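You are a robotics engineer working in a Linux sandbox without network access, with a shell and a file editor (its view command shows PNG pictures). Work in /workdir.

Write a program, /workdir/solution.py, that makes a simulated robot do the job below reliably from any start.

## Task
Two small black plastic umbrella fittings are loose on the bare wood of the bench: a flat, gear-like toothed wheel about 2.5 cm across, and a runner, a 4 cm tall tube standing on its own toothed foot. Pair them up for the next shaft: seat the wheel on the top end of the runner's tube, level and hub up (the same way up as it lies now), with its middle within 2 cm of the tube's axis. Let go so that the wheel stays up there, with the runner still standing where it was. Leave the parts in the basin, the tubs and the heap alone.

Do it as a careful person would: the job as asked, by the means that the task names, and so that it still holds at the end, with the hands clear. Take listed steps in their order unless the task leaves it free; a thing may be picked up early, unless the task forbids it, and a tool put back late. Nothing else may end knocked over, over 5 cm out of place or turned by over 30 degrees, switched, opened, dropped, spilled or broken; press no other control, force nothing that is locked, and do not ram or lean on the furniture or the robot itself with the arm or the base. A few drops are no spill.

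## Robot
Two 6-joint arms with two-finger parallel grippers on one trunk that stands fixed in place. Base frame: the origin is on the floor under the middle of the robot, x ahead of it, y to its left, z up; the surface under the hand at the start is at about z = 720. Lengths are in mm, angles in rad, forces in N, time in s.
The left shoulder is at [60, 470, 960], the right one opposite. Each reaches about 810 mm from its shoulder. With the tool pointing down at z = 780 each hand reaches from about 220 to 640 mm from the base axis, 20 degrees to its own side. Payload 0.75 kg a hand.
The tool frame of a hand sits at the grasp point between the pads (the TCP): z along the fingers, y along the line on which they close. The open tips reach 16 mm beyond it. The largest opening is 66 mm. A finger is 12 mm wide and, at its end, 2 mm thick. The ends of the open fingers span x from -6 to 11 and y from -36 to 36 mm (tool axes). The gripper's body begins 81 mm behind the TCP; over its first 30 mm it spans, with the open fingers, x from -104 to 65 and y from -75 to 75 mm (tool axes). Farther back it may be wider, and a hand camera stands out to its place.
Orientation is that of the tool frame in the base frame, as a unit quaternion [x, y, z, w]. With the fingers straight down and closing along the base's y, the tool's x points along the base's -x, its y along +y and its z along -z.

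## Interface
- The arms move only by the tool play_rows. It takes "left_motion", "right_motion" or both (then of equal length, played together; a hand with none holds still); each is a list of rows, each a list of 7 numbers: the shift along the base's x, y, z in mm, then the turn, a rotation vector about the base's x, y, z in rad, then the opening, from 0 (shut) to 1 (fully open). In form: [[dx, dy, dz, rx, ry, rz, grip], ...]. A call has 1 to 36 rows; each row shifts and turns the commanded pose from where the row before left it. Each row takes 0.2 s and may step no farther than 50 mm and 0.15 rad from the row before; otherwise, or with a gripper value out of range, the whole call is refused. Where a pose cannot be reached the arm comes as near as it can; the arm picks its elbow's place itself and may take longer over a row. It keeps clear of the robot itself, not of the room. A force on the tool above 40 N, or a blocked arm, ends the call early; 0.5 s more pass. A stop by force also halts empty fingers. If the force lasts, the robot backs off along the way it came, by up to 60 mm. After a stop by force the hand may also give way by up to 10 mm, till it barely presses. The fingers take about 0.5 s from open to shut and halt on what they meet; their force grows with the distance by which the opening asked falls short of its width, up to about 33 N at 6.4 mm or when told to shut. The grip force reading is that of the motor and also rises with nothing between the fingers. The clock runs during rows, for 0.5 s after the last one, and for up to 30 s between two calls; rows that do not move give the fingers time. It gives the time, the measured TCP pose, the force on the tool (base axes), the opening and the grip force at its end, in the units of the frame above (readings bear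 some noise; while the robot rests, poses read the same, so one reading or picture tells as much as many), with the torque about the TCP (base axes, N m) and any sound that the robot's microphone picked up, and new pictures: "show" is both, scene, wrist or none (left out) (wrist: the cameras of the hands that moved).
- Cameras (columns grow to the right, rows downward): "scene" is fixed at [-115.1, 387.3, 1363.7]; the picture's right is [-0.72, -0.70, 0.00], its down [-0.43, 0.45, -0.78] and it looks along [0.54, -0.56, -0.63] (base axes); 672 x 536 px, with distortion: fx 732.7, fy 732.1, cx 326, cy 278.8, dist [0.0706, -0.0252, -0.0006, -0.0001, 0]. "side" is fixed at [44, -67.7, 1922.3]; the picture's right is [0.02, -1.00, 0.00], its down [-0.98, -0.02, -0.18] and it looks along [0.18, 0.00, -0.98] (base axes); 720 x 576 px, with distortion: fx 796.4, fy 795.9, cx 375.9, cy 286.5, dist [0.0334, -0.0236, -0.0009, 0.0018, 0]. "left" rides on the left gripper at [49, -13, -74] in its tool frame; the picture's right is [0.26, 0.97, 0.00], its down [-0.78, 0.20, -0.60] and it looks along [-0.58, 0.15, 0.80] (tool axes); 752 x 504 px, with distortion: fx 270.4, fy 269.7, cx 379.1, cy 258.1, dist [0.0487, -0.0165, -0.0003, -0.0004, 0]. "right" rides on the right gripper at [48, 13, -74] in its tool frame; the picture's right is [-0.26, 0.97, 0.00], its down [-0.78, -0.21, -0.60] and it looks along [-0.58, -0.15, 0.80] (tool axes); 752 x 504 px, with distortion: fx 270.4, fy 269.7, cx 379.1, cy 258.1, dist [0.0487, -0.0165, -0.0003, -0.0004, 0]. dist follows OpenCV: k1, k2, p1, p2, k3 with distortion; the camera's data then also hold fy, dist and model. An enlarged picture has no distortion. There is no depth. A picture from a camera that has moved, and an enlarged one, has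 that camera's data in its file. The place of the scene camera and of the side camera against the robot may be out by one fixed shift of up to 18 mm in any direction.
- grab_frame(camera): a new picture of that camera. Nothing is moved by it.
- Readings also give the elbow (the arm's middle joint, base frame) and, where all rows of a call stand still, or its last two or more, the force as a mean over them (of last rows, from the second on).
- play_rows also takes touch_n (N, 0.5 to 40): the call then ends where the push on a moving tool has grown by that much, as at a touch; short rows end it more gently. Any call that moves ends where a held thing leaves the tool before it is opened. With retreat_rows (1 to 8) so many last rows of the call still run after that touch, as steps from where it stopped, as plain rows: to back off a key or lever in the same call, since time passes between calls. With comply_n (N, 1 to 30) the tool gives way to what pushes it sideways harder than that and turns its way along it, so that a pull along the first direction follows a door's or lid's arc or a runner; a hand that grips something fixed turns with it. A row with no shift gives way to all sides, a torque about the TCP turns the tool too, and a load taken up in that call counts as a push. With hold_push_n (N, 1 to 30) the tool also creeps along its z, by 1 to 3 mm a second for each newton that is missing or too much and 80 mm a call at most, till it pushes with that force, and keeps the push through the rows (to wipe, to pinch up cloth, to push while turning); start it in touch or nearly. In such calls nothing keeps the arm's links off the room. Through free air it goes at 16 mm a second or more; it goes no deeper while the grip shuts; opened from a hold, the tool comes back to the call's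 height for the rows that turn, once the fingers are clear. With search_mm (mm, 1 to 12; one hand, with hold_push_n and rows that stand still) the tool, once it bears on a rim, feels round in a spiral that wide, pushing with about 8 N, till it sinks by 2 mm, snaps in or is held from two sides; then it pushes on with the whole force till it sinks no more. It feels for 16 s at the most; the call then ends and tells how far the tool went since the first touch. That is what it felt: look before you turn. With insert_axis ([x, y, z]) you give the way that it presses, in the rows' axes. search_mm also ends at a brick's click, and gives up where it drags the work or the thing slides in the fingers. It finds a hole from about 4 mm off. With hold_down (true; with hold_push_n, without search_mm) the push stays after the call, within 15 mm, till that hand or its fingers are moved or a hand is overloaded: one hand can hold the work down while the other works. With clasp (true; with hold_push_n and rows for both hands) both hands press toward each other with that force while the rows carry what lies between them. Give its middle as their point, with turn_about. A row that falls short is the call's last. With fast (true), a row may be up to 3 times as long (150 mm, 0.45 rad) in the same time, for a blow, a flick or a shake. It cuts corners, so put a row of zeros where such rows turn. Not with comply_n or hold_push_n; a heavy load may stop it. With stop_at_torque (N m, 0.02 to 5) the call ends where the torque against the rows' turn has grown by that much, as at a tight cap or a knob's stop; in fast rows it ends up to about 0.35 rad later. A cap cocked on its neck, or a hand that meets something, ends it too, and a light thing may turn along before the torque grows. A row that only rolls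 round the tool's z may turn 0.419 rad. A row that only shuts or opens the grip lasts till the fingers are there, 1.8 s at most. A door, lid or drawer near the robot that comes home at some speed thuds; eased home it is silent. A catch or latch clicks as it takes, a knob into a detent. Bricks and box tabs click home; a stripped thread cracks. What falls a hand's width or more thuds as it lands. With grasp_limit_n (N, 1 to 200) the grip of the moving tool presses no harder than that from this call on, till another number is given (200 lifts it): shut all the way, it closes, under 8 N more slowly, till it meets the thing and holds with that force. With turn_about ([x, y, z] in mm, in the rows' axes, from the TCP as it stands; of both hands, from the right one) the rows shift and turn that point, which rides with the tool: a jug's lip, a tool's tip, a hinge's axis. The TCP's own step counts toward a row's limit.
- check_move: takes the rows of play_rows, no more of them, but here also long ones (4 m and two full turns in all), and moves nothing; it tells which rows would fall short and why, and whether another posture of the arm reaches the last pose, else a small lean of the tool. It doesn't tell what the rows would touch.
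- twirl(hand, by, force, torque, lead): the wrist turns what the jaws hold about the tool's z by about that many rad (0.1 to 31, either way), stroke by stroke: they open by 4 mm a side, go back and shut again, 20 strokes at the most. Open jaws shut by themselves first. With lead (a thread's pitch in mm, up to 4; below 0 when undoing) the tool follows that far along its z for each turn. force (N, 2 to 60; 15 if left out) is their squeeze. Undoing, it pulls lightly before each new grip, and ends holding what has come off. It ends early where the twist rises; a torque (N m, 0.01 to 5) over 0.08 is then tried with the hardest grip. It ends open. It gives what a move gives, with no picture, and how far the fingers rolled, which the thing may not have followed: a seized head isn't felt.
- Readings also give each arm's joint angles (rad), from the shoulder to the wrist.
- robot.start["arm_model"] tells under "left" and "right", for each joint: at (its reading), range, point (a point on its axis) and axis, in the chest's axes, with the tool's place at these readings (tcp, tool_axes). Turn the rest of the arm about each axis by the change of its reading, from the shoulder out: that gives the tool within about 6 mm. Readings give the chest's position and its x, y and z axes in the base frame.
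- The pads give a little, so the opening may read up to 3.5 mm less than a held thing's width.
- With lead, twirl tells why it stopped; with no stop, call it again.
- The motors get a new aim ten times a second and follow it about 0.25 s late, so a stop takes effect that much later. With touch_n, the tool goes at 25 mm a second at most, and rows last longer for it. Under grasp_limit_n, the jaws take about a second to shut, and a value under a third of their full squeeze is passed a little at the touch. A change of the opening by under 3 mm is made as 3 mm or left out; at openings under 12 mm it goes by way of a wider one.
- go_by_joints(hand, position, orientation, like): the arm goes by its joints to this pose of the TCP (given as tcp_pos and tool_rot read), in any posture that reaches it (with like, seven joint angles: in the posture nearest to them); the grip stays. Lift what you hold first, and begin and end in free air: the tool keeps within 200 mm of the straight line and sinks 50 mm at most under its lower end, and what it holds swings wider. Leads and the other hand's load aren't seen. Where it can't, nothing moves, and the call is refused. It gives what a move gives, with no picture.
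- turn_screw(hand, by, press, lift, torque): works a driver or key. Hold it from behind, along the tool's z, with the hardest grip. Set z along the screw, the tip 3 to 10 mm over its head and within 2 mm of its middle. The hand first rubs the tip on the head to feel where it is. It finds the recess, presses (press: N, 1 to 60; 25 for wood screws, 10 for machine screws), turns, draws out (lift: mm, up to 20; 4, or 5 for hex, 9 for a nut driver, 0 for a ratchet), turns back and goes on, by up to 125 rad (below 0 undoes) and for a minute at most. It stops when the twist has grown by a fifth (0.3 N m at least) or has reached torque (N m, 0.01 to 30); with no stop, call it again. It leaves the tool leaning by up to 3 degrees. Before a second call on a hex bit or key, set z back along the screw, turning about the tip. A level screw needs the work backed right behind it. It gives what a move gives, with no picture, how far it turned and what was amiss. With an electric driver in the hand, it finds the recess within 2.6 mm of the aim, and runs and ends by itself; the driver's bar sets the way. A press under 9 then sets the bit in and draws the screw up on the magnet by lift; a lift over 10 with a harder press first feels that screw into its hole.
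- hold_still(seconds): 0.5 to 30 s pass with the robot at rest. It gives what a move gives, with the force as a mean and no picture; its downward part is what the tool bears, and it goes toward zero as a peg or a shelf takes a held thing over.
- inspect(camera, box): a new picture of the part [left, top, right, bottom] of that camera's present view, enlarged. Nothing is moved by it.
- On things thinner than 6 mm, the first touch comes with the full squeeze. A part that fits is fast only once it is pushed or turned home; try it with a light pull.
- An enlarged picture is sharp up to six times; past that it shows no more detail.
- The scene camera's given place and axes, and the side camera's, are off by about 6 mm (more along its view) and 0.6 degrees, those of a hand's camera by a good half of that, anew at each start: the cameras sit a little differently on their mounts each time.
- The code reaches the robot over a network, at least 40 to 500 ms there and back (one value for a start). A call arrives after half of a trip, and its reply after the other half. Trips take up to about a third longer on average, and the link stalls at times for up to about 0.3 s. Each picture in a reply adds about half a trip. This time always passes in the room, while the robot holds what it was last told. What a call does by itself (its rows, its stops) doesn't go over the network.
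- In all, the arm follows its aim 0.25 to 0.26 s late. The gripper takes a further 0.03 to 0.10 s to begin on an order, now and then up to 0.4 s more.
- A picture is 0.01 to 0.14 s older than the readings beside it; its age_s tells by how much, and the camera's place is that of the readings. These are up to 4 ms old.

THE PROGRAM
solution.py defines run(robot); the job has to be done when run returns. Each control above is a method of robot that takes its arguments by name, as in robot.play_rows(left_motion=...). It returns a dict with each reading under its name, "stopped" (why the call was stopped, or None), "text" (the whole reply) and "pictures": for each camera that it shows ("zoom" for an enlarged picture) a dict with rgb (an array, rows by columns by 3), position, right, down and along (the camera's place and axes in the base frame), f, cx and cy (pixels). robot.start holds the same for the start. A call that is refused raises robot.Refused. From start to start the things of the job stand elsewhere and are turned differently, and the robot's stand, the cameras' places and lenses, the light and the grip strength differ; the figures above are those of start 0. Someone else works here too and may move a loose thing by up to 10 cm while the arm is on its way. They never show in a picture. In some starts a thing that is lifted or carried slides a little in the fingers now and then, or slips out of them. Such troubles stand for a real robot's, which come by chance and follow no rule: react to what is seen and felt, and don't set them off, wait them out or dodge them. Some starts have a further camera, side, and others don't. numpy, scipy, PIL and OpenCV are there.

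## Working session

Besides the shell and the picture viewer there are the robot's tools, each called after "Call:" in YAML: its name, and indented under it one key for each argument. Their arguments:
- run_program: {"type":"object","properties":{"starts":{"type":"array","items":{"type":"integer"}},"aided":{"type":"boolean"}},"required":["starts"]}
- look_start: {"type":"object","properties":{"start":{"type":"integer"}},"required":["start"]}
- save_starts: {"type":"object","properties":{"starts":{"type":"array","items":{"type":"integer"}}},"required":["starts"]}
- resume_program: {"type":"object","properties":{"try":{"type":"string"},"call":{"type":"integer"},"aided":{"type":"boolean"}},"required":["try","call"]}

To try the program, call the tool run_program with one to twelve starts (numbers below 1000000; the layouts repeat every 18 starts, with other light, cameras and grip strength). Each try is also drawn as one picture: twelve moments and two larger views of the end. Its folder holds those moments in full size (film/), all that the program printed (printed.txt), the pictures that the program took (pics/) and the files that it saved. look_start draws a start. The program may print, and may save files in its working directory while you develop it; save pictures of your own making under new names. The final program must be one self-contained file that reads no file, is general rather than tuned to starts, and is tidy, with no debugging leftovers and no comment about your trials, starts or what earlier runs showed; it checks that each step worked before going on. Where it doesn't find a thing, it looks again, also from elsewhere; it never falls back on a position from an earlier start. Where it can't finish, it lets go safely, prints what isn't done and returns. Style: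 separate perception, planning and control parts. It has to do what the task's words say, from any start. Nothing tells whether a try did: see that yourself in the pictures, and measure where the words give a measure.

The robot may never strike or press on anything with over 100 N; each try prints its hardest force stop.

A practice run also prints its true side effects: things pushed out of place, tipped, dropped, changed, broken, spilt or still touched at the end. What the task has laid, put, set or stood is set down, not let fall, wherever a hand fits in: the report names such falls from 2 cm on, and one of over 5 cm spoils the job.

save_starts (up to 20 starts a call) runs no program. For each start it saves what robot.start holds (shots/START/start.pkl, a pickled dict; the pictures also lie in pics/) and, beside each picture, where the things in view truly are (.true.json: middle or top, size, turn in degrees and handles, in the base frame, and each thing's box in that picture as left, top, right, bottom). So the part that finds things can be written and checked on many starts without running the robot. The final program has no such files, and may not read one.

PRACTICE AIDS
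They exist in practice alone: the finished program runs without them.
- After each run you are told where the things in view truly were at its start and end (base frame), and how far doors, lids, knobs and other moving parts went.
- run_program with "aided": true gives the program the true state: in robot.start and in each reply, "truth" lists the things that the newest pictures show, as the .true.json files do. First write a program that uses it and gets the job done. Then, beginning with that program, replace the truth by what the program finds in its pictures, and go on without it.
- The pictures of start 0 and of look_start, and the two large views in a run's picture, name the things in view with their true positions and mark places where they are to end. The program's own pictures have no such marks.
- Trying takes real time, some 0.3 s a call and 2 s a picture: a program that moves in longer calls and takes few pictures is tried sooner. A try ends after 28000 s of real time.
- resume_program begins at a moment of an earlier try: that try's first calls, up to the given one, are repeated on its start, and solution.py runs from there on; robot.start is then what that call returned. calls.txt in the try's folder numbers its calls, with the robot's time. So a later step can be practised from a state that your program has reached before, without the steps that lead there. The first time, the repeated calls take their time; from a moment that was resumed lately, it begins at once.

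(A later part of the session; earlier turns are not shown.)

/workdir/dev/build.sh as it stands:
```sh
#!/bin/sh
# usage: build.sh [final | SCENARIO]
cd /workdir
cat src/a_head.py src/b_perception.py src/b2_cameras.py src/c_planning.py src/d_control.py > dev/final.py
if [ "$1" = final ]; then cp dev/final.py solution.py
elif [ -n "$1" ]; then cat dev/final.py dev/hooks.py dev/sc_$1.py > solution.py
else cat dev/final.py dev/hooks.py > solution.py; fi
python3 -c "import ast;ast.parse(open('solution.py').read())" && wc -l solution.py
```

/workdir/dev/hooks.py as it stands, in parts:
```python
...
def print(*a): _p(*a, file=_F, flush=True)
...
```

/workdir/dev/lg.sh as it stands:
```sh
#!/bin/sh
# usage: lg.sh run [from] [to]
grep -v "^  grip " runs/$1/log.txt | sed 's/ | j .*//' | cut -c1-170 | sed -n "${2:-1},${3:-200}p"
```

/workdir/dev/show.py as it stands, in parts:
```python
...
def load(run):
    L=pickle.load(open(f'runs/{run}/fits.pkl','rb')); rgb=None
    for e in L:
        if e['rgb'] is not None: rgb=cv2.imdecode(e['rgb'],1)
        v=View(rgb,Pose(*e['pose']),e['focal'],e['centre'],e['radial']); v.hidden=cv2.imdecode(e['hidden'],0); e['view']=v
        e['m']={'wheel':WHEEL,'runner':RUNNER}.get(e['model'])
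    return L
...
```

```bash
cd /workdir; ls runs/013_start45/pics | grep png | tr '\n' ' '; dev/lg.sh 013_start45 1 14; cat > dev/sc_noside.py <<'EOF'


# ---- scenario: no side camera ----
_run1 = run
def run(robot):
    robot.start["pictures"].pop("side", None)
    _run1(robot)
EOF
python3 - <<'EOF'
import json,glob
for s in range(18):
    f=glob.glob(f'shots/{s}/pics/*scene.true.json')[0]; t=json.load(open(f))
    t=t if isinstance(t,list) else t.get('things',t)
    g=glob.glob(f'shots/{s}/pics/*side.true.json')[0]; u=json.load(open(g)); u=u if isinstance(u,list) else u.get('things',u)
    pick=lambda t:[(x['name'][:7],x['centre'][:2]) for x in t if 'fallen' in x['name'] or 'upright' in x['name']]
    print(s,pick(t),'|',len(pick(u)))
EOF
```

```text
000_left.png 000_right.png 000_scene.png 000_side.png 006_scene.png 007_zoom.png 008_scene.png 009_zoom.png 011_zoom.png 014_zoom.png 016_zoom.png 019_zoom.png 021_zoom.png 023_zoom.png 026_zoom.png 027_scene.png 028_side.png 041_left.png 042_scene.png 043_zoom.png 044_left.png 045_zoom.png 049_zoom.png 052_zoom.png 054_zoom.png 057_zoom.png 059_zoom.png 061_zoom.png 064_zoom.png 068_zoom.png 069_zoom.png 071_zoom.png 072_zoom.png 075_zoom.png 076_zoom.png 078_zoom.png 079_zoom.png 082_zoom.png 083_zoom.png 085_zoom.png 086_zoom.png 089_zoom.png 090_zoom.png 092_zoom.png 093_zoom.png 097_zoom.png 099_zoom.png  sweep left to [380. 420. 940.] n 11 miss [-0.9  0.8 16.2] [0.5 1.9 0.1]
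 sweep right to [ 380. -420.  940.] n 13 miss [-0.7  2.2 17.5] [-0.5  1.8  0.2]
  [0] find_ runner q 0.50 at [ 540.3 -186.4  710.1] d [ -6.7 -11.1  -9.9] lean 0.7 px/mm 5.2 0.3s
  [1] fit_e wheel q 0.34 at [ 522.4 -215.6  682. ] d [-17.9 -29.3 -28.1] lean 0.8 px/mm 5.0 0.1s
  [2] find_ wheel q 0.53 at [512.9 195.  708.1] d [ -8.8  -4.1 -11.9] lean 0.1 px/mm 6.6 0.2s
  [3] fit_e runner q 0.25 at [531.7 204.1 735.4] d [18.8  9.1 27.4] lean 0.2 px/mm 6.9 0.1s
plan left tilt 18 cost 0.2 swivel -30 [520.7 198.7 720. ] [ 546.3 -176.5  720. ] clutter 0
 sweep left to [513.3 211.9 808.9] n 14 miss [-5.   4.5 17.8] [0.6 1.1 0.1]
 calib True [ 1.1 -1.5 -1.9] [-0.1 -0.1 -0.1]
 grip call 11 t 15.9 [(36.0, 0.2), (65.9, 0.1)]
  [4] fit_e wheel q 0.03 at [559.2 156.4 624.6] d [ 38.5 -42.4 -95.4] lean 0.2 px/mm 5.9 0.1s
  [5] find_ wheel q 0.54 at [529.7 182.3 724.1] d [  9.  -16.5   4.1] lean 3.1 px/mm 8.7 0.2s
  [6] fit_e runner q 0.40 at [526.3 186.5 730.9] d [-3.4  4.2  6.8] lean 3.3 px/mm 9.1 0.1s
 move [ 14.9 -18.9 -32.6] [-3.6 -1.7 -0.1] -> miss [ 0.8 -0.9 -0.9] [ 0.  -0.2 -0.1]
0 [('fallen ', [248.0, 31.0]), ('upright', [370.0, -78.0])] | 2
1 [('fallen ', [309.0, 212.0]), ('upright', [364.0, 74.0])] | 2
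2 [('fallen ', [454.0, 1.0]), ('upright', [488.0, -56.0])] | 2
3 [('fallen ', [344.0, 147.0]), ('upright', [501.0, 2.0])] | 2
4 [('fallen ', [489.0, 29.0]), ('upright', [455.0, -68.0])] | 2
5 [('fallen ', [434.0, 4.0]), ('upright', [392.0, -170.0])] | 2
6 [('fallen ', [456.0, 98.0]), ('upright', [472.0, 37.0])] | 2
7 [('fallen ', [338.0, 82.0]), ('upright', [411.0, -251.0])] | 2
8 [('fallen ', [404.0, 48.0]), ('upright', [351.0, -42.0])] | 2
9 [('fallen ', [526.0, 190.0]), ('upright', [553.0, -185.0])] | 2
10 [('fallen ', [338.0, 159.0]), ('upright', [336.0, -41.0])] | 2
11 [('fallen ', [340.0, 178.0]), ('upright', [283.0, -29.0])] | 2
12 [('fallen ', [424.0, 80.0]), ('upright', [499.0, -180.0])] | 2
13 [('fallen ', [504.0, 130.0]), ('upright', [376.0, -115.0])] | 2
14 [('fallen ', [473.0, 83.0]), ('upright', [366.0, 46.0])] | 2
15 [('fallen ', [304.0, -101.0]), ('upright', [338.0, -154.0])] | 2
16 [('fallen ', [372.0, -25.0]), ('upright', [503.0, -149.0])] | 2
17 [('fallen ', [283.0, 33.0]), ('upright', [402.0, -157.0])] | 2
```

```bash
cd /workdir; dev/build.sh noside
```

```text
1473 solution.py
```

Call:
run_program:
  starts: [57,58,59,60,61,62,63,64,65]

```text
start 57: the program ran to its end; ended at 88 s after 56 calls; force stops 0; side effects: none; picture: runs/021_start57/film.png
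truly, at the start (base frame, mm): fallen notch middle [344.0, 147.0, 726.0], turned 114.0 degrees; upright runner in the heap middle [501.0, 2.0, 742.0], turned 28.0 degrees; stretcher middle [528.0, -61.0, 721.0], turned to 0.0 degrees (shut 0.0, open 165.0); spare end of the tie wire of the set middle [306.0, 402.0, 721.0], turned -175.0 degrees; spare end of the tie wire of the set middle [289.0, 400.0, 721.0], turned to -0.0 degrees (shut -130.0, open 130.0); stretcher middle [546.0, -65.0, 721.0], turned to 0.0 degrees (shut 0.0, open 165.0); spare end of the tie wire of the set middle [273.0, 399.0, 721.0], turned to -0.0 degrees (shut -130.0, open 130.0); stretcher middle [562.0, -69.0, 721.0], turned to 0.0 degrees (shut 0.0, open 165.0); umbrella rib middle [525.0, 83.0, 721.0], turned -90.0 degrees; umbrella rib middle [543.0, 79.0, 721.0], turned -90.0 degrees; stretcher middle [580.0, -61.0, 721.0], turned to 0.0 degrees (shut 0.0, open 165.0); umbrella rib middle [559.0, 75.0, 721.0], turned -90.0 degrees; stretcher middle [596.0, -65.0, 721.0], turned to 0.0 degrees (shut 0.0, open 165.0); umbrella rib middle [577.0, 83.0, 721.0], turned -90.0 degrees; umbrella rib middle [593.0, 79.0, 721.0], turned -90.0 degrees; stretcher middle [614.0, -69.0, 721.0], turned to 0.0 degrees (shut 0.0, open 165.0)
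truly, at the end (base frame, mm): fallen notch middle [502.0, 2.0, 770.0], turned 59.0 degrees; upright runner in the heap middle [501.0, 1.0, 742.0], turned 28.0 degrees; handle of the blue end nippers middle [554.0, -493.0, 725.0], turned to 15.0 degrees (shut 0.0, open 15.0); blue end nippers middle [572.0, -500.0, 725.0], turned -118.0 degrees; threaded umbrella rib middle [337.0, 672.0, 722.0], turned 95.0 degrees; threaded umbrella rib middle [332.0, 671.0, 722.0], turned 95.0 degrees; threaded umbrella rib middle [327.0, 671.0, 722.0], turned 95.0 degrees; threaded umbrella rib middle [323.0, 671.0, 722.0], turned 95.0 degrees; threaded umbrella rib middle [318.0, 670.0, 722.0], turned 95.0 degrees; threaded umbrella rib middle [313.0, 670.0, 722.0], turned 95.0 degrees; threaded umbrella rib middle [308.0, 669.0, 722.0], turned 95.0 degrees; threaded umbrella rib middle [303.0, 669.0, 722.0], turned 95.0 degrees; umbrella handle middle [687.0, 340.0, 732.0], turned -177.0 degrees; green tub middle [720.0, -440.0, 753.0], turned -90.0 degrees; yellow tub middle [720.0, -570.0, 753.0], turned -90.0 degrees; umbrella rib middle [525.0, 83.0, 721.0], turned -90.0 degrees
truly, parts that move: stretcher turns from 0 (shut) to 165 (open) degrees: 0 at the start, 0 to 0 on the way, 0 at the end; spare end of the tie wire of the set turns from -130 (shut) to 130 (open) degrees: -0 at the start, -0 to -0 on the way, -0 at the end; stretcher turns from 0 (shut) to 165 (open) degrees: 0 at the start, 0 to 0 on the way, 0 at the end; spare end of the tie wire of the set turns from -130 (shut) to 130 (open) degrees: -0 at the start, -0 to -0 on the way, -0 at the end; stretcher turns from 0 (shut) to 165 (open) degrees: 0 at the start, 0 to 0 on the way, 0 at the end; stretcher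 turns from 0 (shut) to 165 (open) degrees: 0 at the start, 0 to 0 on the way, 0 at the end; stretcher turns from 0 (shut) to 165 (open) degrees: 0 at the start, 0 to 0 on the way, 0 at the end; stretcher turns from 0 (shut) to 165 (open) degrees: 0 at the start, 0 to 0 on the way, 0 at the end
plan left tilt 30 cost 0.6 swivel -60 [360.2 142.2 720. ] lean 0 lt 30 [521.   -5.2 720. ] clutter 0
Trying again: the wheel isn't where it was.
plan left tilt 30 cost 0.8 swivel 60 [349.  213.8 720. ] lean 0 lt 30 [491.9 -10.2 718.1] clutter 0
 seated? True [0.3 0.4 0.3] 0.5 deg q 0.52 (flip 0.32) 0.51
 seated? True [0.2 0.6 1.1] 0.5 deg q 0.46 (flip 0.33) 0.42
The wheel is seated on the runner.
calls 56 time 87.6

start 58: the program ran to its end; ended at 54 s after 46 calls; force stops 0; side effects: none; picture: runs/021_start58/film.png
truly, at the start (base frame, mm): fallen notch middle [489.0, 29.0, 726.0], turned 110.0 degrees; upright runner in the heap middle [455.0, -68.0, 742.0], turned 115.0 degrees; umbrella rib middle [525.0, 83.0, 721.0], turned -90.0 degrees; umbrella rib middle [543.0, 79.0, 721.0], turned -90.0 degrees; umbrella rib middle [559.0, 75.0, 721.0], turned -90.0 degrees; umbrella rib middle [577.0, 83.0, 721.0], turned -90.0 degrees; umbrella rib middle [593.0, 79.0, 721.0], turned -90.0 degrees; stretcher middle [528.0, -61.0, 721.0], turned to 0.0 degrees (shut 0.0, open 165.0); spare end of the long tie wire middle [525.0, -246.0, 720.0], turned to -0.0 degrees (shut -130.0, open 130.0); spare end of the long tie wire middle [545.0, -229.0, 720.0], turned to 0.0 degrees (shut -130.0, open 130.0); stretcher middle [546.0, -65.0, 721.0], turned to 0.0 degrees (shut 0.0, open 165.0); umbrella rib middle [611.0, 75.0, 721.0], turned -90.0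 degrees; spare end of the long tie wire middle [525.0, -264.0, 720.0], turned 91.0 degrees; spare end of the long tie wire middle [545.0, -246.0, 720.0], turned to -0.0 degrees (shut -130.0, open 130.0); stretcher middle [562.0, -69.0, 721.0], turned to 0.0 degrees (shut 0.0, open 165.0); umbrella rib middle [627.0, 83.0, 721.0], turned -90.0 degrees
truly, at the end (base frame, mm): fallen notch middle [456.0, -68.0, 770.0], turned 132.0 degrees; upright runner in the heap middle [455.0, -68.0, 742.0], turned 115.0 degrees; handle of the blue end nippers middle [554.0, -493.0, 725.0], turned to 15.0 degrees (shut 0.0, open 15.0); blue end nippers middle [572.0, -500.0, 725.0], turned -118.0 degrees; spare end of the long tie wire middle [525.0, -264.0, 720.0], turned 91.0 degrees; spare end of the long tie wire middle [525.0, -246.0, 720.0], turned to -0.0 degrees (shut -130.0, open 130.0); spare end of the long tie wire middle [545.0, -264.0, 720.0], turned 91.0 degrees; spare end of the long tie wire middle [545.0, -246.0, 720.0], turned to -0.0 degrees (shut -130.0, open 130.0); spare end of the long tie wire middle [565.0, -264.0, 720.0], turned 91.0 degrees; threaded umbrella rib middle [337.0, 672.0, 722.0], turned 95.0 degrees; threaded umbrella rib middle [332.0, 671.0, 722.0], turned 95.0 degrees; threaded umbrella rib middle [327.0, 671.0, 722.0], turned 95.0 degrees; threaded umbrella rib middle [323.0, 671.0, 722.0], turned 95.0 degrees; threaded umbrella rib middle [318.0, 670.0, 722.0], turned 95.0 degrees; spare end of the long tie wire middle [545.0, -229.0, 720.0], turned to 0.0 degrees (shut -130.0, open 130.0); threaded umbrella rib middle [313.0, 670.0, 722.0], turned 95.0 degrees
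truly, parts that move: stretcher turns from 0 (shut) to 165 (open) degrees: 0 at the start, 0 to 0 on the way, 0 at the end; spare end of the long tie wire turns from -130 (shut) to 130 (open) degrees: -0 at the start, -0 to -0 on the way, -0 at the end; spare end of the long tie wire turns from -130 (shut) to 130 (open) degrees: 0 at the start, 0 to 0 on the way, 0 at the end; stretcher turns from 0 (shut) to 165 (open) degrees: 0 at the start, 0 to 0 on the way, 0 at the end; spare end of the long tie wire turns from -130 (shut) to 130 (open) degrees: -0 at the start, -0 to -0 on the way, -0 at the end; stretcher turns from 0 (shut) to 165 (open) degrees: 0 at the start, 0 to 0 on the way, 0 at the end; spare end of the tie wire of the set turns from -130 (shut) to 130 (open) degrees: -0 at the start, -0 to -0 on the way, -0 at the end; spare end of the long tie wire turns from -130 (shut) to 130 (open) degrees: -0 at the start, -0 to -0 on the way, -0 at the end
plan left tilt 30 cost 0.9 swivel -30 [484.8  24.5 720. ] lean 0 lt 30 [451.  -73.2 720. ] clutter 0
 seated? True [0.7 0.2 0.3] 0.0 deg q 0.57 (flip 0.35) 0.54
 seated? True [ 3.4  0.2 -3.3] 0.3 deg q 0.57 (flip 0.42) 0.48
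The wheel is seated on the runner.
calls 46 time 53.4

start 59: the program ran to its end; ended at 155 s after 136 calls; force stops 0; side effects: none; picture: runs/021_start59/film.png
truly, at the start (base frame, mm): fallen notch middle [434.0, 4.0, 726.0], turned -102.0 degrees; upright runner in the heap middle [392.0, -170.0, 742.0], turned 122.0 degrees; stretcher middle [578.0, -61.0, 721.0], turned to 0.0 degrees (shut 0.0, open 165.0); umbrella rib middle [575.0, 84.0, 721.0], turned -90.0 degrees; stretcher middle [596.0, -65.0, 721.0], turned to 0.0 degrees (shut 0.0, open 165.0); umbrella rib middle [593.0, 80.0, 721.0], turned -90.0 degrees; stretcher middle [612.0, -69.0, 721.0], turned to 0.0 degrees (shut 0.0, open 165.0); umbrella rib middle [609.0, 76.0, 721.0], turned -90.0 degrees; stretcher middle [630.0, -61.0, 721.0], turned to 0.0 degrees (shut 0.0, open 165.0); stretcher middle [646.0, -65.0, 721.0], turned to 0.0 degrees (shut 0.0, open 165.0); umbrella rib middle [627.0, 84.0, 721.0], turned -90.0 degrees; stretcher middle [664.0, -69.0, 721.0], turned to 0.0 degrees (shut 0.0, open 165.0); umbrella rib middle [643.0, 80.0, 721.0], turned -90.0 degrees; stretcher middle [680.0, -61.0, 721.0], turned to 0.0 degrees (shut 0.0, open 165.0); umbrella rib middle [661.0, 76.0, 721.0], turned -90.0 degrees; blue end nippers middle [622.0, -500.0, 725.0], turned -118.0 degrees
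truly, at the end (base frame, mm): fallen notch middle [393.0, -170.0, 770.0], turned -10.0 degrees; upright runner in the heap middle [393.0, -170.0, 742.0], turned 122.0 degrees; handle of the blue end nippers middle [604.0, -493.0, 725.0], turned to 15.0 degrees (shut 0.0, open 15.0); threaded umbrella rib middle [358.0, 669.0, 722.0], turned 95.0 degrees; threaded umbrella rib middle [353.0, 669.0, 722.0], turned 95.0 degrees; threaded umbrella rib middle [363.0, 670.0, 722.0], turned 95.0 degrees; threaded umbrella rib middle [367.0, 670.0, 722.0], turned 95.0 degrees; threaded umbrella rib middle [372.0, 671.0, 722.0], turned 95.0 degrees; threaded umbrella rib middle [377.0, 671.0, 722.0], turned 95.0 degrees; threaded umbrella rib middle [382.0, 672.0, 722.0], turned 95.0 degrees; blue end nippers middle [622.0, -500.0, 725.0], turned -118.0 degrees; threaded umbrella rib middle [387.0, 672.0, 722.0], turned 95.0 degrees; umbrella handle middle [737.0, 341.0, 732.0], turned -177.0 degrees; green tub middle [770.0, -440.0, 753.0], turned -90.0 degrees
truly, parts that move: stretcher turns from 0 (shut) to 165 (open) degrees: 0 at the start, 0 to 0 on the way, 0 at the end; stretcher turns from 0 (shut) to 165 (open) degrees: 0 at the start, 0 to 0 on the way, 0 at the end; stretcher turns from 0 (shut) to 165 (open) degrees: 0 at the start, 0 to 0 on the way, 0 at the end; stretcher turns from 0 (shut) to 165 (open) degrees: 0 at the start, 0 to 0 on the way, 0 at the end; stretcher turns from 0 (shut) to 165 (open) degrees: 0 at the start, 0 to 0 on the way, 0 at the end; stretcher turns from 0 (shut) to 165 (open) degrees: 0 at the start, 0 to 0 on the way, 0 at the end; stretcher turns from 0 (shut) to 165 (open) degrees: 0 at the start, 0 to 0 on the way, 0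 at the end; stretcher turns from 0 (shut) to 165 (open) degrees: 0 at the start, 0 to 0 on the way, 0 at the end
] lean 0 lt 30 [ 393.5 -176.7  720. ] clutter 0
STOPPED 86 stopped in row 17 (right hand): the held thing left the tool; the commanded pose is now the measured one
Trying again: the right arm was stopped: stopped in row 17 (right hand): the held thing left the tool; the commanded pose is now the measured one.
plan right tilt 18 cost 1.1 swivel -75 [ 316.3 -209.5  720. ] lean 0 lt 18 [ 397.7 -171.9  719.7] clutter 0
 seated? True [-0.   0.1  0.2] 0.1 deg q 0.56 (flip 0.38) 0.53
 seated? True [-0.1 -0.   0.4] 0.1 deg q 0.55 (flip 0.36) 0.45
The wheel is seated on the runner.
calls 136 time 155.2

start 60: the program ran to its end; ended at 48 s after 45 calls; force stops 0; side effects: none; picture: runs/021_start60/film.png
truly, at the start (base frame, mm): fallen notch middle [456.0, 98.0, 726.0], turned -104.0 degrees; upright runner in the heap middle [472.0, 37.0, 742.0], turned 146.0 degrees; stretcher middle [578.0, -11.0, 721.0], turned to 0.0 degrees (shut 0.0, open 165.0); stretcher middle [596.0, -15.0, 721.0], turned to 0.0 degrees (shut 0.0, open 165.0); spare end of the long tie wire middle [575.0, -179.0, 720.0], turned to 0.0 degrees (shut -130.0, open 130.0); spare end of the long tie wire middle [575.0, -196.0, 720.0], turned to -0.0 degrees (shut -130.0, open 130.0); umbrella rib middle [575.0, 134.0, 721.0], turned -90.0 degrees; stretcher middle [612.0, -19.0, 721.0], turned to 0.0 degrees (shut 0.0, open 165.0); spare end of the long tie wire middle [576.0, -214.0, 720.0], turned 91.0 degrees; spare end of the long tie wire middle [595.0, -179.0, 720.0], turned to 0.0 degrees (shut -130.0, open 130.0); umbrella rib middle [593.0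, 130.0, 721.0], turned -90.0 degrees; spare end of the long tie wire middle [595.0, -196.0, 720.0], turned to -0.0 degrees (shut -130.0, open 130.0); stretcher middle [630.0, -11.0, 721.0], turned to 0.0 degrees (shut 0.0, open 165.0); spare end of the long tie wire middle [596.0, -214.0, 720.0], turned 91.0 degrees; umbrella rib middle [609.0, 126.0, 721.0], turned -90.0 degrees; spare end of the long tie wire middle [615.0, -179.0, 720.0], turned to 0.0 degrees (shut -130.0, open 130.0)
truly, at the end (base frame, mm): fallen notch middle [471.0, 36.0, 770.0], turned -78.0 degrees; upright runner in the heap middle [472.0, 37.0, 742.0], turned 146.0 degrees; handle of the blue end nippers middle [604.0, -443.0, 725.0], turned to 15.0 degrees (shut 0.0, open 15.0); blue end nippers middle [622.0, -450.0, 725.0], turned -118.0 degrees; spare end of the long tie wire middle [576.0, -214.0, 720.0], turned 91.0 degrees; spare end of the long tie wire middle [575.0, -196.0, 720.0], turned to -0.0 degrees (shut -130.0, open 130.0); spare end of the long tie wire middle [596.0, -214.0, 720.0], turned 91.0 degrees; spare end of the long tie wire middle [575.0, -179.0, 720.0], turned to 0.0 degrees (shut -130.0, open 130.0); spare end of the long tie wire middle [595.0, -196.0, 720.0], turned to -0.0 degrees (shut -130.0, open 130.0); spare end of the long tie wire middle [616.0, -214.0, 720.0], turned 91.0 degrees; spare end of the long tie wire middle [595.0, -179.0, 720.0], turned to 0.0 degrees (shut -130.0, open 130.0); spare end of the long tie wire middle [615.0, -196.0, 720.0], turned to -0.0 degrees (shut -130.0, open 130.0); spare end of the long tie wire middle [615.0, -179.0, 720.0], turned to 0.0 degrees (shut -130.0, open 130.0); umbrella rib middle [575.0, 134.0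, 721.0], turned -90.0 degrees; umbrella rib middle [593.0, 130.0, 721.0], turned -90.0 degrees; umbrella rib middle [609.0, 126.0, 721.0], turned -90.0 degrees
truly, parts that move: stretcher turns from 0 (shut) to 165 (open) degrees: 0 at the start, 0 to 0 on the way, 0 at the end; stretcher turns from 0 (shut) to 165 (open) degrees: 0 at the start, 0 to 0 on the way, 0 at the end; spare end of the long tie wire turns from -130 (shut) to 130 (open) degrees: 0 at the start, 0 to 0 on the way, 0 at the end; spare end of the long tie wire turns from -130 (shut) to 130 (open) degrees: -0 at the start, -0 to -0 on the way, -0 at the end; stretcher turns from 0 (shut) to 165 (open) degrees: 0 at the start, 0 to 0 on the way, 0 at the end; spare end of the long tie wire turns from -130 (shut) to 130 (open) degrees: 0 at the start, 0 to 0 on the way, 0 at the end; spare end of the long tie wire turns from -130 (shut) to 130 (open) degrees: -0 at the start, -0 to -0 on the way, -0 at the end; stretcher turns from 0 (shut) to 165 (open) degrees: 0 at the start, 0 to 0 on the way, 0 at the end
plan left tilt 24 cost 0.3 swivel -45 [469.   79.4 720. ] lean 0 lt 24 [488.5  15.  720. ] clutter 0
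 seated? True [-0.6 -0.4  0.2] 0.2 deg q 0.55 (flip 0.36) 0.50
 seated? True [-0.9  0.1  0.8] 0.4 deg q 0.53 (flip 0.35) 0.46
The wheel is seated on the runner.
calls 45 time 48.4

start 61: the program ran to its end; ended at 54 s after 47 calls; force stops 0; side effects: none; picture: runs/021_start61/film.png
truly, at the start (base frame, mm): fallen notch middle [338.0, 82.0, 726.0], turned -60.0 degrees; upright runner in the heap middle [411.0, -251.0, 742.0], turned -64.0 degrees; stretcher middle [478.0, -111.0, 721.0], turned to 0.0 degrees (shut 0.0, open 165.0); stretcher middle [496.0, -115.0, 721.0], turned to 0.0 degrees (shut 0.0, open 165.0); stretcher middle [512.0, -119.0, 721.0], turned to 0.0 degrees (shut 0.0, open 165.0); stretcher middle [530.0, -111.0, 721.0], turned to 0.0 degrees (shut 0.0, open 165.0); stretcher middle [546.0, -115.0, 721.0], turned to 0.0 degrees (shut 0.0, open 165.0); stretcher middle [564.0, -119.0, 721.0], turned to 0.0 degrees (shut 0.0, open 165.0); stretcher middle [580.0, -111.0, 721.0], turned to 0.0 degrees (shut 0.0, open 165.0); umbrella rib middle [475.0, 33.0, 721.0], turned -90.0 degrees; stretcher middle [598.0, -115.0, 721.0], turned to 0.0 degrees (shut 0.0, open 165.0); umbrella rib middle [493.0, 29.0, 721.0], turned -90.0 degrees; umbrella rib middle [509.0, 25.0, 721.0], turned -90.0 degrees; umbrella rib middle [527.0, 33.0, 721.0], turned -90.0 degrees; umbrella rib middle [543.0, 29.0, 721.0], turned -90.0 degrees; umbrella rib middle [561.0, 25.0, 721.0], turned -90.0 degrees
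truly, at the end (base frame, mm): fallen notch middle [411.0, -251.0, 770.0], turned -138.0 degrees; upright runner in the heap middle [411.0, -251.0, 742.0], turned -64.0 degrees; spare end of the long tie wire middle [475.0, -296.0, 720.0], turned to -0.0 degrees (shut -130.0, open 130.0); spare end of the long tie wire middle [475.0, -279.0, 720.0], turned to 0.0 degrees (shut -130.0, open 130.0); handle of the blue end nippers middle [504.0, -543.0, 725.0], turned to 15.0 degrees (shut 0.0, open 15.0); blue end nippers middle [522.0, -550.0, 725.0], turned -118.0 degrees; threaded umbrella rib middle [287.0, 622.0, 722.0], turned 95.0 degrees; threaded umbrella rib middle [282.0, 621.0, 722.0], turned 95.0 degrees; threaded umbrella rib middle [277.0, 621.0, 722.0], turned 95.0 degrees; threaded umbrella rib middle [273.0, 621.0, 722.0], turned 95.0 degrees; threaded umbrella rib middle [268.0, 620.0, 722.0], turned 95.0 degrees; threaded umbrella rib middle [263.0, 620.0, 722.0], turned 95.0 degrees; threaded umbrella rib middle [258.0, 619.0, 722.0], turned 95.0 degrees; threaded umbrella rib middle [253.0, 619.0, 722.0], turned 95.0 degrees; umbrella handle middle [637.0, 290.0, 732.0], turned -177.0 degrees; green tub middle [670.0, -490.0, 753.0], turned -90.0 degrees
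truly, parts that move: stretcher turns from 0 (shut) to 165 (open) degrees: 0 at the start, 0 to 0 on the way, 0 at the end; stretcher turns from 0 (shut) to 165 (open) degrees: 0 at the start, 0 to 0 on the way, 0 at the end; stretcher turns from 0 (shut) to 165 (open) degrees: 0 at the start, 0 to 0 on the way, 0 at the end; stretcher turns from 0 (shut) to 165 (open) degrees: 0 at the start, 0 to 0 on the way, 0 at the end; stretcher turns from 0 (shut) to 165 (open) degrees: 0 at the start, 0 to 0 on the way, 0 at the end; stretcher turns from 0 (shut) to 165 (open) degrees: 0 at the start, 0 to 0 on the way, 0 at the end; stretcher turns from 0 (shut) to 165 (open) degrees: 0 at the start, 0 to 0 on the way, 0 at the end; stretcher turns from 0 (shut) to 165 (open) degrees: 0 at the start, 0 to 0 on the way, 0 at the end
plan right tilt 24 cost 0.5 swivel -15 [327.1  73.4 720. ] lean 0 lt 24 [ 401.  -266.4  720. ] clutter 0
 seated? True [-0.7  0.3  0.7] 0.2 deg q 0.55 (flip 0.36) 0.47
 seated? True [0.5 0.5 1.3] 0.4 deg q 0.56 (flip 0.37) 0.48
The wheel is seated on the runner.
calls 47 time 53.4

start 62: the program ran to its end; ended at 76 s after 63 calls; force stops 0; side effects: none; picture: runs/021_start62/film.png
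truly, at the start (base frame, mm): fallen notch middle [404.0, 48.0, 726.0], turned -80.0 degrees; upright runner in the heap middle [351.0, -42.0, 742.0], turned 74.0 degrees; stretcher middle [528.0, -111.0, 721.0], turned to 0.0 degrees (shut 0.0, open 165.0); stretcher middle [546.0, -115.0, 721.0], turned to 0.0 degrees (shut 0.0, open 165.0); stretcher middle [562.0, -119.0, 721.0], turned to 0.0 degrees (shut 0.0, open 165.0); stretcher middle [580.0, -111.0, 721.0], turned to 0.0 degrees (shut 0.0, open 165.0); stretcher middle [596.0, -115.0, 721.0], turned to 0.0 degrees (shut 0.0, open 165.0); stretcher middle [614.0, -119.0, 721.0], turned to 0.0 degrees (shut 0.0, open 165.0); umbrella rib middle [525.0, 33.0, 721.0], turned -90.0 degrees; umbrella rib middle [543.0, 29.0, 721.0], turned -90.0 degrees; stretcher middle [630.0, -111.0, 721.0], turned to 0.0 degrees (shut 0.0, open 165.0); umbrella rib middle [559.0, 25.0, 721.0], turned -90.0 degrees; stretcher middle [648.0, -115.0, 721.0], turned to 0.0 degrees (shut 0.0, open 165.0); umbrella rib middle [577.0, 33.0, 721.0], turned -90.0 degrees; umbrella rib middle [593.0, 29.0, 721.0], turned -90.0 degrees; umbrella rib middle [611.0, 25.0, 721.0], turned -90.0 degrees
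truly, at the end (base frame, mm): fallen notch middle [351.0, -44.0, 770.0], turned -74.0 degrees; upright runner in the heap middle [351.0, -42.0, 742.0], turned 74.0 degrees; threaded umbrella rib middle [337.0, 622.0, 722.0], turned 95.0 degrees; threaded umbrella rib middle [332.0, 621.0, 722.0], turned 95.0 degrees; threaded umbrella rib middle [327.0, 621.0, 722.0], turned 95.0 degrees; threaded umbrella rib middle [323.0, 621.0, 722.0], turned 95.0 degrees; threaded umbrella rib middle [318.0, 620.0, 722.0], turned 95.0 degrees; threaded umbrella rib middle [313.0, 620.0, 722.0], turned 95.0 degrees; threaded umbrella rib middle [308.0, 619.0, 722.0], turned 95.0 degrees; threaded umbrella rib middle [303.0, 619.0, 722.0], turned 95.0 degrees; handle of the blue end nippers middle [554.0, -543.0, 725.0], turned to 15.0 degrees (shut 0.0, open 15.0); blue end nippers middle [572.0, -550.0, 725.0], turned -118.0 degrees; umbrella handle middle [687.0, 290.0, 732.0], turned -177.0 degrees; green tub middle [720.0, -490.0, 753.0], turned -90.0 degrees; aluminium basin middle [600.0, 698.0, 750.0], turned -90.0 degrees; stretcher middle [325.0, 765.0, 724.0], turned to -0.0 degrees (shut 0.0, open 165.0)
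truly, parts that move: stretcher turns from 0 (shut) to 165 (open) degrees: 0 at the start, 0 to 0 on the way, 0 at the end; stretcher turns from 0 (shut) to 165 (open) degrees: 0 at the start, 0 to 0 on the way, 0 at the end; stretcher turns from 0 (shut) to 165 (open) degrees: 0 at the start, 0 to 0 on the way, 0 at the end; stretcher turns from 0 (shut) to 165 (open) degrees: 0 at the start, 0 to 0 on the way, 0 at the end; stretcher turns from 0 (shut) to 165 (open) degrees: 0 at the start, 0 to 0 on the way, 0 at the end; stretcher turns from 0 (shut) to 165 (open) degrees: 0 at the start, 0 to 0 on the way, 0 at the end; stretcher turns from 0 (shut) to 165 (open) degrees: 0 at the start, 0 to 0 on the way, 0 at the end; stretcher turns from 0 (shut) to 165 (open) degrees: 0 at the start, 0 to 0 on the way, 0 at the end
plan left tilt 18 cost 0.2 swivel -30 [396.2  51.5 720. ] lean 0 lt 18 [343.1 -40.  720. ] clutter 0
Trying again: the wheel isn't where it was.
plan left tilt 18 cost 0.3 swivel -30 [334.5  17.  722.3] lean 0 lt 18 [343.1 -40.  720. ] clutter 0
 seated? True [ 0.2 -1.3  0.3] 0.3 deg q 0.53 (flip 0.37) 0.47
 seated? True [-0.8 -0.9 -1. ] 0.8 deg q 0.55 (flip 0.38) 0.44
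The wheel is seated on the runner.
calls 63 time 75.7

start 63: the program ran to its end; ended at 108 s after 86 calls; force stops 0; side effects: none; picture: runs/021_start63/film.png
truly, at the start (base frame, mm): fallen notch middle [526.0, 190.0, 726.0], turned -74.0 degrees; upright runner in the heap middle [553.0, -185.0, 742.0], turned 164.0 degrees; stretcher middle [578.0, -61.0, 721.0], turned to 0.0 degrees (shut 0.0, open 165.0); stretcher middle [596.0, -65.0, 721.0], turned to 0.0 degrees (shut 0.0, open 165.0); stretcher middle [612.0, -69.0, 721.0], turned to 0.0 degrees (shut 0.0, open 165.0); umbrella rib middle [575.0, 83.0, 721.0], turned -90.0 degrees; stretcher middle [630.0, -61.0, 721.0], turned to 0.0 degrees (shut 0.0, open 165.0); umbrella rib middle [593.0, 79.0, 721.0], turned -90.0 degrees; stretcher middle [646.0, -65.0, 721.0], turned to 0.0 degrees (shut 0.0, open 165.0); umbrella rib middle [609.0, 75.0, 721.0], turned -90.0 degrees; stretcher middle [664.0, -69.0, 721.0], turned to 0.0 degrees (shut 0.0, open 165.0); umbrella rib middle [627.0, 83.0, 721.0], turned -90.0 degrees; stretcher middle [680.0, -61.0, 721.0], turned to 0.0 degrees (shut 0.0, open 165.0); umbrella rib middle [643.0, 79.0, 721.0], turned -90.0 degrees; stretcher middle [698.0, -65.0, 721.0], turned to 0.0 degrees (shut 0.0, open 165.0); umbrella rib middle [661.0, 75.0, 721.0], turned -90.0 degrees
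truly, at the end (base frame, mm): fallen notch middle [554.0, -185.0, 770.0], turned -154.0 degrees; upright runner in the heap middle [553.0, -185.0, 742.0], turned 164.0 degrees; spare end of the tie wire of the set middle [339.0, 400.0, 721.0], turned to -0.0 degrees (shut -130.0, open 130.0); long tie wire middle [576.0, -333.0, 720.0], turned to -0.0 degrees (shut -130.0, open 130.0); long tie wire middle [576.0, -327.0, 720.0], turned to 0.0 degrees (shut -130.0, open 130.0); long tie wire middle [576.0, -323.0, 720.0], turned to -0.0 degrees (shut -130.0, open 130.0); long tie wire middle [576.0, -317.0, 720.0], turned -89.0 degrees; long tie wire middle [576.0, -311.0, 720.0], turned to 0.0 degrees (shut -130.0, open 130.0); long tie wire middle [576.0, -307.0, 720.0], turned to -0.0 degrees (shut -130.0, open 130.0); long tie wire middle [576.0, -301.0, 720.0], turned to 0.0 degrees (shut -130.0, open 130.0); handle of the blue end nippers middle [604.0, -493.0, 725.0], turned to 15.0 degrees (shut 0.0, open 15.0); long tie wire middle [576.0, -295.0, 720.0], turned to 0.0 degrees (shut -130.0, open 130.0); long tie wire middle [576.0, -291.0, 720.0], turned to -0.0 degrees (shut -130.0, open 130.0); long tie wire middle [576.0, -285.0, 720.0], turned to 0.0 degrees (shut -130.0, open 130.0); long tie wire middle [576.0, -279.0, 720.0], turned to 0.0 degrees (shut -130.0, open 130.0); long tie wire middle [576.0, -275.0, 720.0], turned to -0.0 degrees (shut -130.0, open 130.0)
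truly, parts that move: stretcher turns from 0 (shut) to 165 (open) degrees: 0 at the start, 0 to 0 on the way, 0 at the end; stretcher turns from 0 (shut) to 165 (open) degrees: 0 at the start, 0 to 0 on the way, 0 at the end; stretcher turns from 0 (shut) to 165 (open) degrees: 0 at the start, 0 to 0 on the way, 0 at the end; stretcher turns from 0 (shut) to 165 (open) degrees: 0 at the start, 0 to 0 on the way, 0 at the end; stretcher turns from 0 (shut) to 165 (open) degrees: 0 at the start, 0 to 0 on the way, 0 at the end; stretcher turns from 0 (shut) to 165 (open) degrees: 0 at the start, 0 to 0 on the way, 0 at the end; stretcher turns from 0 (shut) to 165 (open) degrees: 0 at the start, 0 to 0 on the way, 0 at the end; stretcher turns from 0 (shut) to 165 (open) degrees: 0 at the start, 0 to 0 on the way, 0 at the end
plan left tilt 6 cost 0.1 swivel -0 [519.1 179.8 720. ] lean 0 lt 6 [ 541.6 -204.5  720. ] clutter 0
Trying again: the wheel isn't where it was.
plan left tilt 6 cost 0.0 swivel -0 [500.  258.1 721.1] lean 0 lt 6 [ 541.6 -204.5  720. ] clutter 0
lay left tilt 6 cost 0.0 swivel 0 [342.  20. 720.] lean 0
plan right tilt 18 cost 0.1 swivel 15 [344.6  18.3 723.9] lean 0 lt 18 [ 541.6 -204.5  720. ] clutter 0
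 seated? True [ 0.7 -0.2  0.1] 0.2 deg q 0.58 (flip 0.39) 0.54
 seated? True [1.7 0.7 1.5] 0.3 deg q 0.56 (flip 0.37) 0.48
The wheel is seated on the runner.
calls 86 time 107.5

start 64: the program ran to its end; ended at 47 s after 40 calls; force stops 0; side effects: none; picture: runs/021_start64/film.png
truly, at the start (base frame, mm): fallen notch middle [338.0, 159.0, 726.0], turned -178.0 degrees; upright runner in the heap middle [336.0, -41.0, 742.0], turned -137.0 degrees; spare end of the tie wire of the set middle [306.0, 402.0, 721.0], turned -175.0 degrees; umbrella rib middle [525.0, 84.0, 721.0], turned -90.0 degrees; stretcher middle [528.0, -61.0, 721.0], turned to 0.0 degrees (shut 0.0, open 165.0); umbrella rib middle [543.0, 80.0, 721.0], turned -90.0 degrees; umbrella rib middle [559.0, 76.0, 721.0], turned -90.0 degrees; stretcher middle [546.0, -65.0, 721.0], turned to 0.0 degrees (shut 0.0, open 165.0); umbrella rib middle [577.0, 84.0, 721.0], turned -90.0 degrees; umbrella rib middle [593.0, 80.0, 721.0], turned -90.0 degrees; stretcher middle [562.0, -69.0, 721.0], turned to 0.0 degrees (shut 0.0, open 165.0); umbrella handle middle [687.0, 341.0, 732.0], turned -177.0 degrees; umbrella rib middle [611.0, 76.0, 721.0], turned -90.0 degrees; stretcher middle [580.0, -61.0, 721.0], turned to 0.0 degrees (shut 0.0, open 165.0); umbrella rib middle [627.0, 84.0, 721.0], turned -90.0 degrees; stretcher middle [596.0, -65.0, 721.0], turned to 0.0 degrees (shut 0.0, open 165.0)
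truly, at the end (base frame, mm): fallen notch middle [336.0, -41.0, 770.0], turned -129.0 degrees; upright runner in the heap middle [336.0, -41.0, 742.0], turned -137.0 degrees; spare end of the tie wire of the set middle [306.0, 402.0, 721.0], turned -175.0 degrees; handle of the blue end nippers middle [554.0, -493.0, 725.0], turned to 15.0 degrees (shut 0.0, open 15.0); blue end nippers middle [572.0, -500.0, 725.0], turned -118.0 degrees; threaded umbrella rib middle [337.0, 672.0, 722.0], turned 95.0 degrees; threaded umbrella rib middle [332.0, 672.0, 722.0], turned 95.0 degrees; threaded umbrella rib middle [327.0, 671.0, 722.0], turned 95.0 degrees; threaded umbrella rib middle [322.0, 671.0, 722.0], turned 95.0 degrees; threaded umbrella rib middle [317.0, 670.0, 722.0], turned 95.0 degrees; threaded umbrella rib middle [313.0, 670.0, 722.0], turned 95.0 degrees; threaded umbrella rib middle [308.0, 669.0, 722.0], turned 95.0 degrees; threaded umbrella rib middle [303.0, 669.0, 722.0], turned 95.0 degrees; umbrella handle middle [687.0, 341.0, 732.0], turned -177.0 degrees; green tub middle [720.0, -440.0, 753.0], turned -90.0 degrees; yellow tub middle [720.0, -570.0, 753.0], turned -90.0 degrees
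truly, parts that move: stretcher turns from 0 (shut) to 165 (open) degrees: 0 at the start, 0 to 0 on the way, 0 at the end; stretcher turns from 0 (shut) to 165 (open) degrees: 0 at the start, 0 to 0 on the way, 0 at the end; stretcher turns from 0 (shut) to 165 (open) degrees: 0 at the start, 0 to 0 on the way, 0 at the end; stretcher turns from 0 (shut) to 165 (open) degrees: 0 at the start, 0 to 0 on the way, 0 at the end; stretcher turns from 0 (shut) to 165 (open) degrees: 0 at the start, 0 to 0 on the way, 0 at the end; handle of the blue end nippers turns from 0 (shut) to 15 (open) degrees: 15 at the start, 15 to 15 on the way, 15 at the end; stretcher turns from 0 (shut) to 165 (open) degrees: 0 at the start, 0 to 0 on the way, 0 at the end; stretcher turns from 0 (shut) to 165 (open) degrees: 0 at the start, 0 to 0 on the way, 0 at the end
plan left tilt 18 cost 0.9 swivel -60 [342.2 159.2 720. ] lean 0 lt 18 [338.1 -42.6 720. ] clutter 0
 seated? True [ 0.3 -0.  -0. ] 0.1 deg q 0.55 (flip 0.39) 0.53
 seated? True [-1.6 -0.  -2.5] 0.4 deg q 0.59 (flip 0.45) 0.47
The wheel is seated on the runner.
calls 40 time 47.2

start 65: the program ran to its end; ended at 70 s after 66 calls; force stops 0; side effects: none; picture: runs/021_start65/film.png
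truly, at the start (base frame, mm): fallen notch middle [340.0, 178.0, 726.0], turned -34.0 degrees; upright runner in the heap middle [283.0, -29.0, 742.0], turned 43.0 degrees; stretcher middle [528.0, -11.0, 721.0], turned to 0.0 degrees (shut 0.0, open 165.0); stretcher middle [546.0, -15.0, 721.0], turned to 0.0 degrees (shut 0.0, open 165.0); stretcher middle [562.0, -19.0, 721.0], turned to 0.0 degrees (shut 0.0, open 165.0); stretcher middle [580.0, -11.0, 721.0], turned to 0.0 degrees (shut 0.0, open 165.0); stretcher middle [596.0, -15.0, 721.0], turned to 0.0 degrees (shut 0.0, open 165.0); spare end of the tie wire of the set middle [289.0, 450.0, 721.0], turned to -0.0 degrees (shut -130.0, open 130.0); spare end of the tie wire of the set middle [273.0, 449.0, 721.0], turned to -0.0 degrees (shut -130.0, open 130.0); stretcher middle [614.0, -19.0, 721.0], turned to 0.0 degrees (shut 0.0, open 165.0); stretcher middle [630.0, -11.0, 721.0], turned to 0.0 degrees (shut 0.0, open 165.0); stretcher middle [648.0, -15.0, 721.0], turned to 0.0 degrees (shut 0.0, open 165.0); umbrella rib middle [525.0, 133.0, 721.0], turned -90.0 degrees; umbrella rib middle [543.0, 129.0, 721.0], turned -90.0 degrees; umbrella rib middle [559.0, 125.0, 721.0], turned -90.0 degrees; umbrella rib middle [577.0, 133.0, 721.0], turned -90.0 degrees
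truly, at the end (base frame, mm): fallen notch middle [283.0, -31.0, 770.0], turned -176.0 degrees; upright runner in the heap middle [283.0, -30.0, 742.0], turned 43.0 degrees; spare end of the tie wire of the set middle [306.0, 452.0, 721.0], turned -175.0 degrees; spare end of the tie wire of the set middle [289.0, 450.0, 721.0], turned to -0.0 degrees (shut -130.0, open 130.0); spare end of the tie wire of the set middle [273.0, 449.0, 721.0], turned to -0.0 degrees (shut -130.0, open 130.0); handle of the blue end nippers middle [554.0, -443.0, 725.0], turned to 15.0 degrees (shut 0.0, open 15.0); blue end nippers middle [572.0, -450.0, 725.0], turned -118.0 degrees; umbrella handle middle [687.0, 390.0, 732.0], turned -177.0 degrees; threaded umbrella rib middle [337.0, 722.0, 722.0], turned 95.0 degrees; threaded umbrella rib middle [332.0, 721.0, 722.0], turned 95.0 degrees; threaded umbrella rib middle [327.0, 721.0, 722.0], turned 95.0 degrees; threaded umbrella rib middle [323.0, 721.0, 722.0], turned 95.0 degrees; threaded umbrella rib middle [318.0, 720.0, 722.0], turned 95.0 degrees; threaded umbrella rib middle [313.0, 720.0, 722.0], turned 95.0 degrees; threaded umbrella rib middle [308.0, 719.0, 722.0], turned 95.0 degrees; threaded umbrella rib middle [303.0, 719.0, 722.0], turned 95.0 degrees
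truly, parts that move: stretcher turns from 0 (shut) to 165 (open) degrees: 0 at the start, 0 to 0 on the way, 0 at the end; stretcher turns from 0 (shut) to 165 (open) degrees: 0 at the start, 0 to 0 on the way, 0 at the end; stretcher turns from 0 (shut) to 165 (open) degrees: 0 at the start, 0 to 0 on the way, 0 at the end; stretcher turns from 0 (shut) to 165 (open) degrees: 0 at the start, 0 to 0 on the way, 0 at the end; stretcher turns from 0 (shut) to 165 (open) degrees: 0 at the start, 0 to 0 on the way, 0 at the end; spare end of the tie wire of the set turns from -130 (shut) to 130 (open) degrees: -0 at the start, -0 to -0 on the way, -0 at the end; spare end of the tie wire of the set turns from -130 (shut) to 130 (open) degrees: -0 at the start, -0 to -0 on the way, -0 at the end; stretcher turns from 0 (shut) to 165 (open) degrees: 0 at the start, 0 to 0 on the way, 0 at the end
plan left tilt 18 cost 0.9 swivel 75 [338.4 171.  720. ] lean 0 lt 18 [280.  -39.7 720. ] clutter 0
Trying again: the wheel isn't where it was.
plan left tilt 18 cost 0.9 swivel 75 [412.9 264.6 719.2] lean 0 lt 18 [280.  -39.7 720. ] clutter 0
 seated? True [-0.1  0.3  0.6] 0.1 deg q 0.61 (flip 0.39) 0.49
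 seated? True [ 0.7 -0.6  1.5] 0.3 deg q 0.58 (flip 0.36) 0.48
The wheel is seated on the runner.
calls 66 time 69.6
```

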